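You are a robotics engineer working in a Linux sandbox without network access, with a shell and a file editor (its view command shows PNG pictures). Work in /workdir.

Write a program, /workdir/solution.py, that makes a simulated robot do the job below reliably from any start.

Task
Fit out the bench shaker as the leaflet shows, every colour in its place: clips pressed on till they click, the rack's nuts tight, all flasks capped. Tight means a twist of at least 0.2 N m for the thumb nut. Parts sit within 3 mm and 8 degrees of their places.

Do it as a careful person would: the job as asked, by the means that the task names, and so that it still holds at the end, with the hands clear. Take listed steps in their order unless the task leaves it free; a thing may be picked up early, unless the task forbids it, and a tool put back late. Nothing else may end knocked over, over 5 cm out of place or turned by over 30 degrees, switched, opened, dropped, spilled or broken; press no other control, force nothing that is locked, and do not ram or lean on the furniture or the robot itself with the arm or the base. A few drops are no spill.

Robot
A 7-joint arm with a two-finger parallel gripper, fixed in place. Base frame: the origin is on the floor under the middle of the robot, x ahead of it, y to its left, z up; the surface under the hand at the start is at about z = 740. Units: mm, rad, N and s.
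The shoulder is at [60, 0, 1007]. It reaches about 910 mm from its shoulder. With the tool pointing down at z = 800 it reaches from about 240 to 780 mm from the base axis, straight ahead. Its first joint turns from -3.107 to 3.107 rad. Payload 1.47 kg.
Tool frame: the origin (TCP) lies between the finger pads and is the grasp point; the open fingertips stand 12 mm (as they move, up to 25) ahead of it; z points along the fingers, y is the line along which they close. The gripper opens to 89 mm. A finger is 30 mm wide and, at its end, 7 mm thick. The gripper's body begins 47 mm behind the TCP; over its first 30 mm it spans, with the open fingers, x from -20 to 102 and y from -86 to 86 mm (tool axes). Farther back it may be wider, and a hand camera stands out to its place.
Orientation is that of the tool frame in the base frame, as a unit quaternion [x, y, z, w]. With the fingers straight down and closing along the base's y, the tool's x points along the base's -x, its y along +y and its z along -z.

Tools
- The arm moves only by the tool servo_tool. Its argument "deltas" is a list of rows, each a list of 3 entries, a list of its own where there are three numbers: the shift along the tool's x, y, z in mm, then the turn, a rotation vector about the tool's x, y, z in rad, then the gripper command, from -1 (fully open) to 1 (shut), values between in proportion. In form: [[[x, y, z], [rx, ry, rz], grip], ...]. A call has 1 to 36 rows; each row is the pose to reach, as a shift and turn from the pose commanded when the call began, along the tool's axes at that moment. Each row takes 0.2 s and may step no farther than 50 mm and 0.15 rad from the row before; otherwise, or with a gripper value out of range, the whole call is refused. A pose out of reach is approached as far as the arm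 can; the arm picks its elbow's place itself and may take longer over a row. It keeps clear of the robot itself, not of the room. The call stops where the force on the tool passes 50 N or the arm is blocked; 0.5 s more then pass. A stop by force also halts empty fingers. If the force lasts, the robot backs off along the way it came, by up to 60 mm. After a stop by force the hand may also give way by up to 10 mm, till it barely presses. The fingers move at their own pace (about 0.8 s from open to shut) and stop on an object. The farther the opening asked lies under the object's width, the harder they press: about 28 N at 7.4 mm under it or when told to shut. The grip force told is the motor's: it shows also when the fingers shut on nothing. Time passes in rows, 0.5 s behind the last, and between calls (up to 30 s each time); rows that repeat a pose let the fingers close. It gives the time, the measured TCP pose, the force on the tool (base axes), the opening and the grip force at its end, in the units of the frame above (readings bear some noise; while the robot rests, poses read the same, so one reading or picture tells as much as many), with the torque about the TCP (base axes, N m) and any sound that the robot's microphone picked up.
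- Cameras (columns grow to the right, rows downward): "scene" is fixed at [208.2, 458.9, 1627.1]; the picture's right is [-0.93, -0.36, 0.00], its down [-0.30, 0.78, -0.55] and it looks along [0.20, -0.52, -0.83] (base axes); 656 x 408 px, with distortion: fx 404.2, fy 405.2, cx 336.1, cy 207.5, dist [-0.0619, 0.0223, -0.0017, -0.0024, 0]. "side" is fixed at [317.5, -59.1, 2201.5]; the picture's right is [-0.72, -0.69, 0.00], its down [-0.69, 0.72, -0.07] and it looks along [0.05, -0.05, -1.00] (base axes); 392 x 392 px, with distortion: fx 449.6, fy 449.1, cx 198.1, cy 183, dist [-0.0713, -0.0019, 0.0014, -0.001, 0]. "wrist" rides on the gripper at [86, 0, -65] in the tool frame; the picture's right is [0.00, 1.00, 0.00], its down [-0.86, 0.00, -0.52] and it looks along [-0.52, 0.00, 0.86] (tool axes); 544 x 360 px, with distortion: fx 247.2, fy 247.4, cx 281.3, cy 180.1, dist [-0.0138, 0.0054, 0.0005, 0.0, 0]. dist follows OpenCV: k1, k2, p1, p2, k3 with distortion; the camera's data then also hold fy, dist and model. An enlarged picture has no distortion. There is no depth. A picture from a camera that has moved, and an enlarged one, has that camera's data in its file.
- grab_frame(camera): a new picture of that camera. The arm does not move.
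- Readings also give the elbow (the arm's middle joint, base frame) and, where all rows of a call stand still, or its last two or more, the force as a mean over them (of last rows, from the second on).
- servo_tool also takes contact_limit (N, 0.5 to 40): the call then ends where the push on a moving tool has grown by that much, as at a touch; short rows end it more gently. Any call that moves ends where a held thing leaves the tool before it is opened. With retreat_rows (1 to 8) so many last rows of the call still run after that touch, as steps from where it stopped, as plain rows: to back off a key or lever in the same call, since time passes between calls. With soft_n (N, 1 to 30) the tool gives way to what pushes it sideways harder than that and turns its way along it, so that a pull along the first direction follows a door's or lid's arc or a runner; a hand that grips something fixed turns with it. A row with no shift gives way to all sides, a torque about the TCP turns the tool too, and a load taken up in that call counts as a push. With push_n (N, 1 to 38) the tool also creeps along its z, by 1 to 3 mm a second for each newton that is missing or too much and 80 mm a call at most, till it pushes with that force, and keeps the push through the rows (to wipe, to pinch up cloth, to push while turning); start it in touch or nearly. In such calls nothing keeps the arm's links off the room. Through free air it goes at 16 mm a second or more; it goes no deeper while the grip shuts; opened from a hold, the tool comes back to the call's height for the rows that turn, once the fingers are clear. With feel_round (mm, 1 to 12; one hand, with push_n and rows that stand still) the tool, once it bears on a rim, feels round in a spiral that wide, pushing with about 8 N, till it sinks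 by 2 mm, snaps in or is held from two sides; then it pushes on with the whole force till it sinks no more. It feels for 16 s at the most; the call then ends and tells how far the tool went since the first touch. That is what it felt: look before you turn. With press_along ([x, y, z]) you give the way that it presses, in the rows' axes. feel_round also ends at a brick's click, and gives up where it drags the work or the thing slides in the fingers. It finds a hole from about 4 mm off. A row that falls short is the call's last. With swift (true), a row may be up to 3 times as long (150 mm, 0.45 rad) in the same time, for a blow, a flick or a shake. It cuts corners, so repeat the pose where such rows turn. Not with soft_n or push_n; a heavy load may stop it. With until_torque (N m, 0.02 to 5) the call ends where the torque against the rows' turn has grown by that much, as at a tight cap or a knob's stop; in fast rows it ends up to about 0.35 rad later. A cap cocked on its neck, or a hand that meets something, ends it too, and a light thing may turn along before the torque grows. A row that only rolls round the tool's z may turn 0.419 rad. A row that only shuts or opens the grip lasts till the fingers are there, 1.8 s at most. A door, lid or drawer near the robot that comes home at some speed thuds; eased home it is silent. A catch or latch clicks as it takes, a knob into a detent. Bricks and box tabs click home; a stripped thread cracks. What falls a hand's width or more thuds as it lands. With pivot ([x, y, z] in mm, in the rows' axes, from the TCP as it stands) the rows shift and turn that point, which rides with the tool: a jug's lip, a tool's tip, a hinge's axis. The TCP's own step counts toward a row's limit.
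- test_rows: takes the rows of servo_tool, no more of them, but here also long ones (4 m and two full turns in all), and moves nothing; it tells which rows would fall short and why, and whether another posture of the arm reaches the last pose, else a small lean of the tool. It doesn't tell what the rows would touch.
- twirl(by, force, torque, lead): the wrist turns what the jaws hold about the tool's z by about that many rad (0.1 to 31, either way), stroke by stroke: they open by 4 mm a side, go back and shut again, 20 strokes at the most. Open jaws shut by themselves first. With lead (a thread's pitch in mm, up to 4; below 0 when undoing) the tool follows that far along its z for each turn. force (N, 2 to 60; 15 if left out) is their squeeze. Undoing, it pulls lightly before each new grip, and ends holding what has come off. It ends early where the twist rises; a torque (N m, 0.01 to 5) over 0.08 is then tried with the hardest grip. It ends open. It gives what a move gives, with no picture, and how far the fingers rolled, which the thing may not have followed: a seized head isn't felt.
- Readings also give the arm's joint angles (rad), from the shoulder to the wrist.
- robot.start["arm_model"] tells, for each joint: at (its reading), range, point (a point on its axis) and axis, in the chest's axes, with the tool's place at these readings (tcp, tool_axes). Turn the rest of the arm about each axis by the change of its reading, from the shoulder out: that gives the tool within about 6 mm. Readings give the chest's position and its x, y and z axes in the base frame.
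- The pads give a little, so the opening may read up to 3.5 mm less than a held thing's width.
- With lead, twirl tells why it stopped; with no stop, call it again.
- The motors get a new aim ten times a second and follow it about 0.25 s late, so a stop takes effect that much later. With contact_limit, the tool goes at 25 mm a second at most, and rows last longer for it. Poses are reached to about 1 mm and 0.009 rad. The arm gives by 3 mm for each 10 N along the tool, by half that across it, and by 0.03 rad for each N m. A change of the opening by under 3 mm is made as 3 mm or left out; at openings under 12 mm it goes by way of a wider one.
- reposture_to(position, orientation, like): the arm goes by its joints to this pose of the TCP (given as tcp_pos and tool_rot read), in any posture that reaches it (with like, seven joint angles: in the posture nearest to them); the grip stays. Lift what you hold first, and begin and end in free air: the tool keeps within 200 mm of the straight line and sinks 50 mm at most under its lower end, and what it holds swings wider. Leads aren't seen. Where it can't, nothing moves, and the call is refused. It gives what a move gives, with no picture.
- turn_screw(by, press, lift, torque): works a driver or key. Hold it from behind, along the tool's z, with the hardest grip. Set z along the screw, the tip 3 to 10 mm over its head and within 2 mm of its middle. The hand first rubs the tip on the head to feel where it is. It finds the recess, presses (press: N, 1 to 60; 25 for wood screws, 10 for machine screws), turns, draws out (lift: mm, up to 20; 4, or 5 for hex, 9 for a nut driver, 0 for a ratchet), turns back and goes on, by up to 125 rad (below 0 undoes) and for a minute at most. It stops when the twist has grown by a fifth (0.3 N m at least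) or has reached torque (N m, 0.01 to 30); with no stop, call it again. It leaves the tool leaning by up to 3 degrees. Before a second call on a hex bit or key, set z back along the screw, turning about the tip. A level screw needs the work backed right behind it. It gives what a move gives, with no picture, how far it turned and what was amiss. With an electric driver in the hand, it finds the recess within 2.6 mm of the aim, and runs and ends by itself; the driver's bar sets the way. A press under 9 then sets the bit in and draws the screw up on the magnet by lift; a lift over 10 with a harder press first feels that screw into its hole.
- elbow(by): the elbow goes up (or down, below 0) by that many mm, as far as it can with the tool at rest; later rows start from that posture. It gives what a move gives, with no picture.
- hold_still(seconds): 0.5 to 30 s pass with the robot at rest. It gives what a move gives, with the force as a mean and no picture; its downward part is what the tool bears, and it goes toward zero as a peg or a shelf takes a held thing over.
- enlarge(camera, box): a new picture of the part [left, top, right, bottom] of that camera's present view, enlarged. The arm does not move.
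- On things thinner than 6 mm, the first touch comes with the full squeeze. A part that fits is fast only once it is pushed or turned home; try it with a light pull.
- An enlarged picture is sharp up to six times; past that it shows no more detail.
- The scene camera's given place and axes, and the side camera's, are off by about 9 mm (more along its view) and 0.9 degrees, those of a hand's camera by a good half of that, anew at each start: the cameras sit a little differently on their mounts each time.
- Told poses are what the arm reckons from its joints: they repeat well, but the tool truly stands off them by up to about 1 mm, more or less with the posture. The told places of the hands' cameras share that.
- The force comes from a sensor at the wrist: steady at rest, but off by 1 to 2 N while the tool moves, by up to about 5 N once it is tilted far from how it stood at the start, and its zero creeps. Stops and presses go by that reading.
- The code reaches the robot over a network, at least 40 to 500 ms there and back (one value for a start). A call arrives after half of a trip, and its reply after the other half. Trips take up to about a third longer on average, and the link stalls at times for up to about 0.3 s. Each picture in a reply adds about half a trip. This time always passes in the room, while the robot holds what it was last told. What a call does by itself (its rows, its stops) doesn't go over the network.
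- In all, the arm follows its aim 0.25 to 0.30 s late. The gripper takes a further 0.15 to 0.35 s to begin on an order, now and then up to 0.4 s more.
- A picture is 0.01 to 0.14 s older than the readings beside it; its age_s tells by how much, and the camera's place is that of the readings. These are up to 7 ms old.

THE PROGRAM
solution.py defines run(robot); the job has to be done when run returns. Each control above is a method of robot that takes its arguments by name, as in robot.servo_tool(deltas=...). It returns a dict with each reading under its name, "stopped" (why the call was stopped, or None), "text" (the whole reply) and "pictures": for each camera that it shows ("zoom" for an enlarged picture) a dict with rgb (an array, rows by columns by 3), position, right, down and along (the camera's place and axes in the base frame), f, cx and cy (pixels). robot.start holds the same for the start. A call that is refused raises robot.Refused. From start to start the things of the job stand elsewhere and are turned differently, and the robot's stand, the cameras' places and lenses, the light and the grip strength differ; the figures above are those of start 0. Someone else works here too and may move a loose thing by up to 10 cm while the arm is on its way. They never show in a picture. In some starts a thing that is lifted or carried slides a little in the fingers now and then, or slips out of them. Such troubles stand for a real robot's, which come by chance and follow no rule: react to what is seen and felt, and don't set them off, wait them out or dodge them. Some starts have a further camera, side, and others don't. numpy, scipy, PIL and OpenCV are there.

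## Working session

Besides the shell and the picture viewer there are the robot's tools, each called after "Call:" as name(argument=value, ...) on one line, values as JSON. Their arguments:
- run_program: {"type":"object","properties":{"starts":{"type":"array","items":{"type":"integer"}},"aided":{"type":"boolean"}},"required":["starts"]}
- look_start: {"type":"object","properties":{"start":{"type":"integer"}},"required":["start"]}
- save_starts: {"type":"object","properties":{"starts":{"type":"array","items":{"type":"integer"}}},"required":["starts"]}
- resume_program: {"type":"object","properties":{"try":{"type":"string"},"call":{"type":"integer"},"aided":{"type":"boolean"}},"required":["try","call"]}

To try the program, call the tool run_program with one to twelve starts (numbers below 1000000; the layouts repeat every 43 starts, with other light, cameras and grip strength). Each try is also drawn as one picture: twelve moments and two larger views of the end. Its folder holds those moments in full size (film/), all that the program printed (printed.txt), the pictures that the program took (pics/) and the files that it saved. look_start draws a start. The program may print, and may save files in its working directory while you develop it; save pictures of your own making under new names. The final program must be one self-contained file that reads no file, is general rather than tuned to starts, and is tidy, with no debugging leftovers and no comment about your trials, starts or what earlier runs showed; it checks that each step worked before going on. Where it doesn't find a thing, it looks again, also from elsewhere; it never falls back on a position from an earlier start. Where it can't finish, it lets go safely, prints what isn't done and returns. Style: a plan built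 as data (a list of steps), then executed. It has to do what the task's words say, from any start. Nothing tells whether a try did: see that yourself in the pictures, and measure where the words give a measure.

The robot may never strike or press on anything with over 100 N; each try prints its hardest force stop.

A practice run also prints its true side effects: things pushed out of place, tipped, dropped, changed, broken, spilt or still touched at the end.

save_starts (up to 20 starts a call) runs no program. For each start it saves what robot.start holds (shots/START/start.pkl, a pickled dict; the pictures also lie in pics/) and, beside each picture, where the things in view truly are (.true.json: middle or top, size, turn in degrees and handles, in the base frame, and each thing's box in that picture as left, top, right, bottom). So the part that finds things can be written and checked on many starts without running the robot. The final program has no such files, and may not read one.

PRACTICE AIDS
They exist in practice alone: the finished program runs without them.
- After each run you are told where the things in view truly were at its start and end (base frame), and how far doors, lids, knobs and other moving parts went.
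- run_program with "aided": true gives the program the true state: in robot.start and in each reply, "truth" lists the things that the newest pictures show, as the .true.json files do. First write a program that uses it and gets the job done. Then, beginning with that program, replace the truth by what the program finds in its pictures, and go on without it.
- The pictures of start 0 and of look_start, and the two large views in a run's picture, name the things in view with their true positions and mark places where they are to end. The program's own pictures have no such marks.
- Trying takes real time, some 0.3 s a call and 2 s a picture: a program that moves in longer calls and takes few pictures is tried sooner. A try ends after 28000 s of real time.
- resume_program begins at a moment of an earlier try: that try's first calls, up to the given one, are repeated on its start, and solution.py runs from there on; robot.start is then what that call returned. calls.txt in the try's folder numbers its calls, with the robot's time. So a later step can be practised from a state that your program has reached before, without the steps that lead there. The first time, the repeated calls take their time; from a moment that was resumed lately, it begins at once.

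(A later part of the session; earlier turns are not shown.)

View /tmp/a.png

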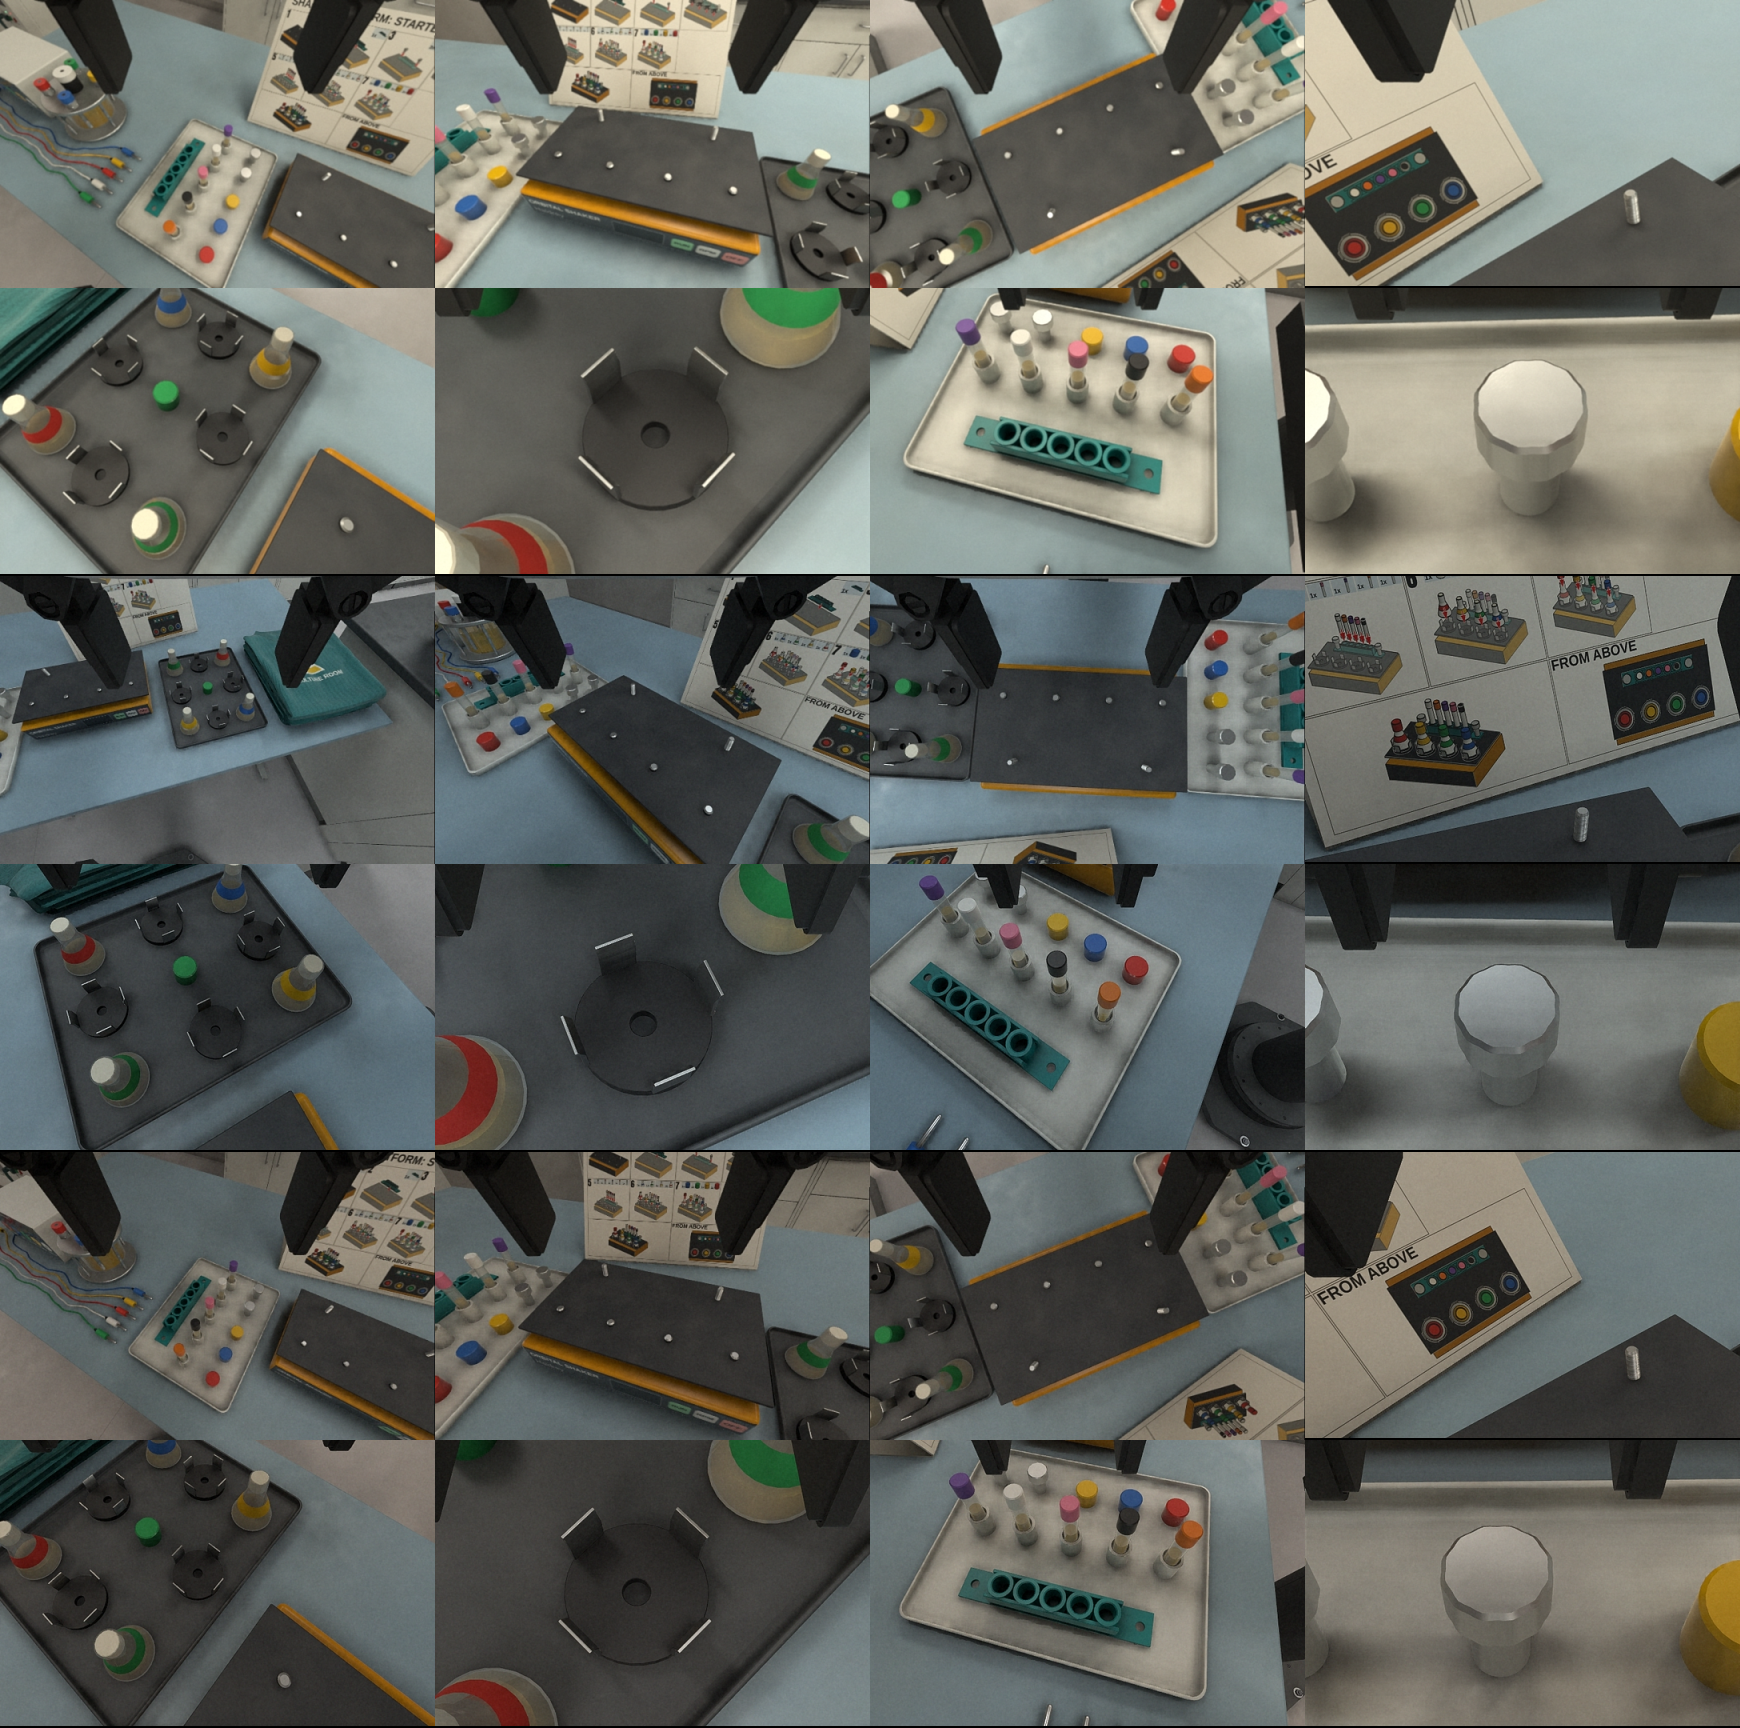

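```bash
cd /workdir; cat > /tmp/r.py <<'E'
import pickle,json,glob,numpy as np
np.set_printoptions(suppress=True,linewidth=200)
for s in range(43):
    st=pickle.load(open(f'shots/{s}/start.pkl','rb'))
    T={}
    for f in glob.glob(f'shots/{s}/pics/*.true.json'):
        j=json.load(open(f)); j=j if isinstance(j,list) else j.get('things',j)
        for t in j: T[t['name']]=t
    if s==0: print(st.keys(), st['arm_model'].keys() if isinstance(st['arm_model'],dict) else type(st['arm_model'])); print(st['arm_model'])
    if 'pink culture tube' not in T: print(s,'no pink',list(T)); continue
    y=np.radians(T['shaker tube rack']['yaw']); U=np.array([np.cos(y),np.sin(y)]); V=np.array([-U[1],U[0]])
    C=np.array(T['pink culture tube']['centre'][:2])+60*U-315*V; S=np.array([60,0])
    d=lambda p:int(np.linalg.norm(np.array(p[:2])-S))
    print(s,st['chest position'],np.round(st['tcp_pos']),int(np.degrees(y)),C.round(),'studs',d(C+52*U+93*V),d(C+52*U-93*V),'rack',d(T['shaker tube rack']['centre']),'purple',d(T['purple culture tube']['centre']) if 'purple culture tube' in T else 0,'flasks',[d(T[k+' taped flask']['centre']) for k in ('yellow','green','blue','red') if k+' taped flask' in T], 'near',min(d(t['centre']) for t in T.values()))
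E
python3 /tmp/r.py
```

```text
dict_keys(['stopped', 'text', 'time_s', 'tcp_pos', 'tool_rot', 'contact_force', 'moment', 'opening', 'finger_force', 'joint angles', 'elbow', 'chest position', 'chest axes', 'pictures', 'arm_model']) dict_keys(['at', 'range', 'point', 'axis', 'slides', 'tcp', 'tool_axes'])
{'at': [-0.65973, -0.23527, 0.15027, 2.12092, 0.0356, 1.25367, 2.61572], 'range': [[-3.05433, 3.05433], [-2.02458, 2.05949], [-3.05433, 3.05433], [-0.05236, 3.15905], [-3.05433, 3.05433], [-1.65806, 3.10669], [-3.05433, 3.05433]], 'point': [[60.0, 0.0, 0.0], [60.0, 0.0, 0.0], [6.0, 41.9, 284.9], [50.7, 17.1, 297.0], [354.7, -155.6, 263.8], [354.7, -155.6, 263.8], [420.4, -193.7, 166.8]], 'axis': [[0.0, 0.0, 1.0], [0.6129, 0.7902, 0.0], [-0.1842, 0.1429, 0.9724], [0.4909, 0.8705, -0.0349], [0.8222, -0.4762, -0.3119], [0.5008, 0.8655, -0.0011], [-0.0006, -0.0009, -1.0]], 'slides': [False, False, False, False, False, False, False], 'tcp': [420.3, -193.9, 17.0], 'tool_axes': [[-1.0, -0.0013, 0.0006], [-0.0013, 1.0, -0.0009], [-0.0006, -0.0009, -1.0]]}
0 [-0.0, -0.0, 1007.1] [ 420. -194. 1024.] 0 [ 560. -100.] studs 552 584 rack 525 purple 592 flasks [470, 633, 593, 729] near 354
1 [0.0, 0.0, 1006.9] [ 223. -359. 1016.] 0 [ 560. -150.] studs 554 603 rack 499 purple 576 flasks [511, 668, 638, 769] near 337
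2 [0.0, -0.1, 1006.9] [ 391.  -13. 1109.] 44 [470. 453.] studs 675 663 rack 696 purple 750 flasks [492, 690, 572, 749] near 492
3 [-0.1, 0.0, 1007.1] [ 456.  276. 1007.] 43 [465. 455.] studs 674 659 rack 702 purple 756 flasks [492, 690, 572, 749] near 492
4 [-0.1, 0.1, 1007.1] [ 426.   49. 1051.] 48 [504. 383.] studs 634 655 rack 608 purple 677 flasks [474, 647, 588, 734] near 439
5 [-0.1, -0.1, 1007.2] [ 432.  -10. 1104.] 47 [545. 403.] studs 677 699 rack 642 purple 716 flasks [541, 724, 642, 802] near 478
6 [-0.1, -0.1, 1006.9] [ 398.  181. 1010.] 49 [547. 409.] studs 679 706 rack 637 purple 713 flasks [499, 682, 600, 759] near 474
7 [0.1, 0.2, 1007.0] [ 257.  288. 1064.] 45 [537. 326.] studs 619 651 rack 578 purple 653 flasks [523, 694, 638, 784] near 414
8 [0.1, 0.1, 1007.1] [ 475. -159. 1054.] 1 [ 511. -144.] studs 504 557 rack 454 purple 526 flasks [480, 628, 613, 734] near 287
9 [0.1, -0.1, 1007.0] [ 419.  -21. 1079.] 46 [492. 370.] studs 619 635 rack 606 purple 671 flasks [471, 643, 587, 732] near 433
10 [-0.1, -0.0, 1007.0] [ 291. -402. 1060.] 1 [ 511. -209.] studs 514 587 rack 422 purple 509 flasks [521, 660, 657, 772] near 272
11 [-0.0, -0.0, 1006.8] [  45.  517. 1015.] 45 [431. 432.] studs 634 621 rack 665 purple 715 flasks [440, 639, 520, 697] near 440
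12 [0.1, 0.1, 1007.2] [ 456.  278. 1015.] -1 [503. -46.] studs 499 513 rack 518 purple 568 flasks [385, 546, 514, 643] near 337
13 [-0.0, 0.1, 1007.0] [ 175.  364. 1025.] 45 [462. 402.] studs 627 627 rack 638 purple 695 flasks [464, 655, 560, 726] near 461
14 [0.2, 0.1, 1007.0] [ 410. -213. 1062.] 0 [ 510. -150.] studs 505 557 rack 456 purple 528 flasks [472, 612, 609, 723] near 289
15 [-0.0, -0.1, 1006.9] [ 392.   97. 1068.] 0 [ 560. -200.] studs 562 624 rack 478 purple 563 flasks [540, 684, 673, 793] near 326
16 [0.0, 0.2, 1007.0] [ 441.  157. 1052.] 0 [ 560. -100.] studs 552 584 rack 525 purple 592 flasks [475, 640, 596, 734] near 354
17 [-0.0, -0.1, 1007.0] [ 368.  134. 1094.] 43 [529. 387.] studs 660 671 rack 648 purple 715 flasks [523, 699, 634, 785] near 477
18 [-0.2, 0.2, 1007.0] [ 118.  457. 1108.] 44 [460. 464.] studs 678 663 rack 705 purple 758 flasks [474, 672, 555, 732] near 474
19 [0.0, 0.1, 1007.1] [ 389. -168. 1097.] 0 [ 560. -100.] studs 552 584 rack 525 purple 592 flasks [463, 622, 589, 721] near 354
20 [-0.0, 0.0, 1007.1] [ 234.  344. 1065.] 45 [537. 396.] studs 670 685 rack 647 purple 717 flasks [540, 728, 636, 801] near 478
21 [-0.1, 0.0, 1007.1] [ 441. -302. 1019.] 0 [560. -50.] studs 553 570 rack 554 purple 612 flasks [434, 602, 554, 694] near 377
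22 [-0.2, 0.0, 1007.0] [ 413.  208. 1024.] 45 [537. 326.] studs 619 651 rack 578 purple 653 flasks [510, 680, 627, 771] near 414
23 [0.1, 0.1, 1007.1] [ 346.  295. 1111.] 46 [433. 434.] studs 636 626 rack 662 purple 713 flasks [428, 621, 520, 687] near 428
24 [0.1, -0.1, 1007.3] [ 340.  354. 1110.] 46 [464. 408.] studs 632 634 rack 639 purple 698 flasks [461, 643, 568, 723] near 461
25 [0.1, 0.1, 1006.8] [ 385.   74. 1074.] 0 [560.   0.] studs 559 559 rack 585 purple 635 flasks [396, 572, 510, 657] near 396
26 [0.0, 0.0, 1006.9] [ 407.   49. 1072.] 45 [608. 326.] studs 672 715 rack 602 purple 687 flasks [600, 771, 712, 861] near 450
27 [-0.1, 0.1, 1007.0] [ 452.   25. 1030.] 0 [560. -50.] studs 553 570 rack 554 purple 612 flasks [441, 615, 555, 702] near 377
28 [-0.1, 0.1, 1006.9] [ 389.  -38. 1116.] 0 [560.   0.] studs 559 559 rack 585 purple 635 flasks [410, 594, 516, 671] near 405
29 [-0.0, -0.0, 1006.9] [ 358.  295. 1107.] 47 [506. 442.] studs 683 689 rack 673 purple 738 flasks [515, 707, 607, 775] near 501
30 [-0.2, 0.1, 1007.0] [ 330.  144. 1053.] 45 [573. 361.] studs 670 699 rack 623 purple 700 flasks [569, 746, 674, 829] near 462
31 [-0.1, 0.2, 1007.1] [ 128.  353. 1017.] 45 [467. 396.] studs 625 627 rack 633 purple 691 flasks [471, 659, 568, 731] near 456
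32 [-0.1, -0.1, 1007.0] [ 460.  208. 1053.] 45 [502. 432.] studs 675 677 rack 674 purple 736 flasks [514, 706, 604, 774] near 500
33 [0.0, 0.0, 1007.0] [ 441. -301. 1052.] 0 [506. -88.] studs 498 529 rack 488 purple 547 flasks [440, 591, 572, 695] near 311
34 [0.0, 0.1, 1007.1] [ 265.  447. 1017.] 49 [581. 312.] studs 636 689 rack 553 purple 640 flasks [564, 728, 682, 823] near 403
35 [0.1, 0.0, 1006.8] [ 194.  482. 1022.] 45 [537. 326.] studs 619 651 rack 578 purple 653 flasks [532, 705, 645, 794] near 414
36 [0.1, -0.0, 1007.0] [ 220.  478. 1113.] 48 [547. 401.] studs 675 701 rack 636 purple 711 flasks [510, 689, 617, 771] near 472
37 [0.0, -0.1, 1006.9] [ 447.  196. 1048.] 0 [ 560. -100.] studs 552 584 rack 525 purple 592 flasks [474, 631, 600, 731] near 354
38 [-0.2, -0.0, 1007.1] [ 205.  314. 1085.] 47 [509. 439.] studs 682 690 rack 670 purple 737 flasks [514, 706, 604, 774] near 499
39 [0.1, 0.1, 1007.0] [ 145.  399. 1076.] 44 [526. 394.] studs 663 674 rack 649 purple 716 flasks [539, 725, 639, 801] near 478
40 [0.2, -0.2, 1007.0] [ 191. -425. 1007.] -2 [ 551. -154.] studs 549 594 rack 503 purple 576 flasks [511, 668, 638, 769] near 337
41 [0.0, -0.1, 1007.2] [ 392.   -1. 1072.] 1 [565. -41.] studs 558 574 rack 557 purple 616 flasks [441, 615, 555, 702] near 381
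42 [-0.0, 0.1, 1006.9] [ 430.  317. 1018.] 2 [521.  -3.] studs 517 524 rack 543 purple 591 flasks [362, 535, 483, 623] near 361
```

```bash
cd /workdir; cat > /tmp/t.py <<'E'
import pickle,numpy as np
np.set_printoptions(suppress=True,precision=4)
from scipy.spatial.transform import Rotation as R
sh=pickle.load(open('runs/010_start26/shots.pkl','rb'))
for p in (sh[0],sh[8],sh[9],sh[12]):
    A=R.from_quat(p['rot']).as_matrix()
    print({k:v for k,v in p.items() if k in ('f','fy','cx','cy','age_s','dist')},p['rgb'].shape, A.T@(p['position']-p['tcp']),A.T@p['right'],A.T@p['along'], [k for k in p])
    print(np.linalg.norm(p['right']),p['right']@p['along'],p['position'],p['rot'])
for t in sh[0]['truth']: print(t)
E
python3 /tmp/t.py
```

```text
{'f': 247.2, 'cx': 281.3, 'cy': 180.1, 'fy': 247.4, 'dist': array([-0.0138,  0.0054,  0.0005,  0.    ,  0.    ]), 'age_s': 0.032} (360, 544, 3) [ 86.1621  -0.8639 -64.2803] [ 0.0007  1.     -0.0021] [-0.5173  0.0021  0.8558] ['position', 'right', 'down', 'along', 'f', 'cx', 'cy', 'fy', 'dist', 'model', 'age_s', 'rgb', 'tag', 'tcp', 'rot', 'q', 'truth', 'bench']
1.0000215697673727 8.490000000042106e-06 [ 320.3   15.3 1193.7] [-0.258   0.9661  0.001  -0.001 ]
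{'f': 817.1, 'cx': 130.0, 'cy': 30.3, 'age_s': 0.041} (358, 544, 3) [ 86.1535  -0.0712 -64.3271] [-0.0042  1.      0.0001] [-0.5177 -0.0023  0.8555] ['position', 'right', 'down', 'along', 'f', 'cx', 'cy', 'age_s', 'rgb', 'tag', 'target', 'tcp', 'rot', 'q']
0.9999878699264306 1.747999999999021e-05 [ 410.9  235.9 1079.4] [-0.094   0.9867  0.014   0.132 ]
{'f': 366.0, 'cx': 285.8, 'cy': 269.2, 'age_s': 0.05} (358, 544, 3) [ 87.0379  -0.7367 -63.9794] [0.0026 1.     0.001 ] [-0.5169  0.0005  0.856 ] ['position', 'right', 'down', 'along', 'f', 'cx', 'cy', 'age_s', 'rgb', 'tag', 'tcp', 'rot', 'q', 'truth']
0.9999704495633859 2.3750000000010833e-05 [ 644.6  199.  1073.4] [0.678 0.735 0.003 0.001]
{'f': 664.6, 'cx': 275.3, 'cy': 89.1, 'age_s': 0.045} (358, 544, 3) [ 86.5767  -0.399  -64.5061] [-0.0014  1.0001  0.0018] [-0.5175 -0.0022  0.8557] ['position', 'right', 'down', 'along', 'f', 'cx', 'cy', 'age_s', 'rgb', 'tag', 'target', 'tcp', 'rot', 'q', 'thing', 'opening']
1.0000800267978558 4.339999999999736e-06 [893.7 139.9 966.1] [ 0.9617  0.082   0.2609 -0.02  ]
{'name': 'shaker tube rack', 'centre': [292.0, 556.0, 760.0], 'size': [212.0, 34.0, 33.0], 'yaw': 45.0, 'tilt': 0, 'foot_top_z': [744.0, 777.0]}
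{'name': 'white culture tube', 'centre': [383.0, 545.0, 794.0], 'size': [19.0, 19.0, 100.0], 'yaw': -45.0, 'tilt': 0, 'foot_top_z': [744.0, 844.0]}
{'name': 'orange culture tube', 'centre': [264.0, 426.0, 794.0], 'size': [19.0, 19.0, 100.0], 'yaw': -45.0, 'tilt': 0, 'foot_top_z': [744.0, 844.0]}
{'name': 'purple culture tube', 'centre': [422.0, 585.0, 794.0], 'size': [19.0, 19.0, 100.0], 'yaw': -45.0, 'tilt': 0, 'foot_top_z': [744.0, 844.0]}
{'name': 'pink culture tube', 'centre': [343.0, 506.0, 794.0], 'size': [19.0, 19.0, 100.0], 'yaw': -45.0, 'tilt': 0, 'foot_top_z': [744.0, 844.0]}
{'name': 'black culture tube', 'centre': [303.0, 466.0, 794.0], 'size': [19.0, 19.0, 100.0], 'yaw': -45.0, 'tilt': 0, 'foot_top_z': [744.0, 844.0]}
{'name': 'red taped flask', 'centre': [918.0, 79.0, 784.0], 'size': [51.0, 51.0, 80.0], 'yaw': -45.0, 'tilt': 0, 'foot_top_z': [744.0, 824.0]}
{'name': 'red slip cap', 'centre': [312.0, 373.0, 756.0], 'size': [29.0, 29.0, 25.0], 'yaw': -45.0, 'tilt': 0, 'foot_top_z': [744.0, 769.0]}
{'name': 'yellow taped flask', 'centre': [659.0, 41.0, 784.0], 'size': [51.0, 51.0, 80.0], 'yaw': -45.0, 'tilt': 0, 'foot_top_z': [744.0, 824.0]}
{'name': 'yellow slip cap', 'centre': [393.0, 453.0, 756.0], 'size': [29.0, 29.0, 25.0], 'yaw': -45.0, 'tilt': 0, 'foot_top_z': [744.0, 769.0]}
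{'name': 'green taped flask', 'centre': [808.0, 189.0, 784.0], 'size': [51.0, 51.0, 80.0], 'yaw': -45.0, 'tilt': 0, 'foot_top_z': [744.0, 824.0]}
{'name': 'green slip cap', 'centre': [788.0, 60.0, 756.0], 'size': [29.0, 29.0, 25.0], 'yaw': -45.0, 'tilt': 0, 'foot_top_z': [744.0, 769.0]}
{'name': 'blue taped flask', 'centre': [769.0, -69.0, 784.0], 'size': [51.0, 51.0, 80.0], 'yaw': -45.0, 'tilt': 0, 'foot_top_z': [744.0, 824.0]}
{'name': 'blue slip cap', 'centre': [352.0, 413.0, 756.0], 'size': [29.0, 29.0, 25.0], 'yaw': -45.0, 'tilt': 0, 'foot_top_z': [744.0, 769.0]}
{'name': 'thumb nut', 'centre': [438.0, 498.0, 765.0], 'size': [26.0, 26.0, 43.0], 'yaw': -45.0, 'tilt': 0, 'foot_top_z': [744.0, 787.0]}
{'name': 'thumb nut', 'centre': [477.0, 538.0, 765.0], 'size': [26.0, 26.0, 43.0], 'yaw': -45.0, 'tilt': 0, 'foot_top_z': [744.0, 787.0]}
```

```bash
cd /workdir; cat > /tmp/t.py <<'E'
import pickle,numpy as np,json,glob
np.set_printoptions(suppress=True,precision=4)
from scipy.spatial.transform import Rotation as R
for s in (0,1,2,3,10,26,43,44,59):
    st=pickle.load(open(f'shots/{s}/start.pkl','rb')); p=st['pictures']['wrist']
    A=R.from_quat(st['tool_rot']).as_matrix()
    print(s,p['f'],p['cx'],p['cy'],p['rgb'].shape,A.T@(p['position']-st['tcp_pos']),A.T@p['right'],A.T@p['along'])
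E
python3 /tmp/t.py; ls runs/010_start26 runs/010_start26/pics | head -40; cat runs/010_start26/pics/$(ls runs/010_start26/pics | grep json | sed -n 12p) | head -c 900; head -20 runs/010_start26/calls.txt | cut -c1-200
```

```text
0 247.2 281.3 180.1 (360, 544, 3) [ 86.301   -0.4562 -64.399 ] [-0.0003  1.      0.0002] [-0.5163 -0.0003  0.8564]
1 247.2 281.3 180.1 (360, 544, 3) [ 86.6  -0.6 -64.2] [ 0.      1.     -0.0001] [-0.5176  0.0001  0.8557]
2 247.2 281.3 180.1 (360, 544, 3) [ 86.4     -0.6292 -64.5989] [-0.0012  1.     -0.0026] [-0.5154  0.0016  0.857 ]
3 247.2 281.3 180.1 (360, 544, 3) [ 86.2012  -0.5276 -64.5   ] [-0.     1.     0.001] [-0.5156 -0.0009  0.8568]
10 247.2 281.3 180.1 (360, 544, 3) [ 86.5     -0.671  -64.5015] [-0.0004  1.      0.0014] [-0.5162 -0.0014  0.8564]
26 247.2 281.3 180.1 (360, 544, 3) [ 86.2992  -0.444  -64.3008] [ 0.0003  1.     -0.0006] [-0.5172  0.0006  0.8558]
43 247.2 281.3 180.1 (360, 544, 3) [ 86.3  -0.7 -64.5] [0.001  1.     0.0004] [-0.5175  0.0002  0.8557]
44 247.2 281.3 180.1 (360, 544, 3) [ 86.4714  -0.6    -64.3731] [ 0.001   1.     -0.0003] [-0.5152  0.0008  0.857 ]
59 247.2 281.3 180.1 (360, 544, 3) [ 86.4  -0.7 -64.4] [0.0006 1.     0.0002] [-0.5164  0.0001  0.8563]
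runs/010_start26:
calls.txt
film
film.png
pics
printed.txt
shots.pkl
solution.py

runs/010_start26/pics:
000_scene.json
000_scene.png
000_side.json
000_side.png
000_wrist.json
000_wrist.png
006_wrist.json
006_wrist.png
009_wrist.json
009_wrist.png
011_wrist.json
011_wrist.png
014_wrist.json
014_wrist.png
016_wrist.json
016_wrist.png
018_wrist.json
018_wrist.png
021_wrist.json
021_wrist.png
023_wrist.json
023_wrist.png
025_zoom.json
025_zoom.png
029_zoom.json
029_zoom.png
033_zoom.json
033_zoom.png
036_zoom.json
036_zoom.png
{"position": [410.9, 235.9, 1079.4], "right": [-0.1851, 0.9827, 0.0038], "down": [0.6778, 0.1248, 0.7246], "along": [0.7115, 0.1367, -0.6892], "f": 817.1, "cx": 130.0, "cy": 30.3, "age_s": 0.041}1 1.1 s servo_tool
2 4.7 s servo_tool
3 8.3 s servo_tool
4 11.9 s servo_tool
5 12.2 s grab_frame
6 14.5 s servo_tool
7 14.8 s grab_frame
8 18.5 s servo_tool
9 18.8 s grab_frame
10 21.7 s servo_tool
11 22.0 s grab_frame
12 23.7 s servo_tool
13 24.0 s grab_frame
14 26.7 s servo_tool
15 26.9 s grab_frame
16 30.1 s servo_tool
17 30.3 s grab_frame
18 31.9 s servo_tool
19 32.1 s grab_frame
20 32.5 s enlarge
```

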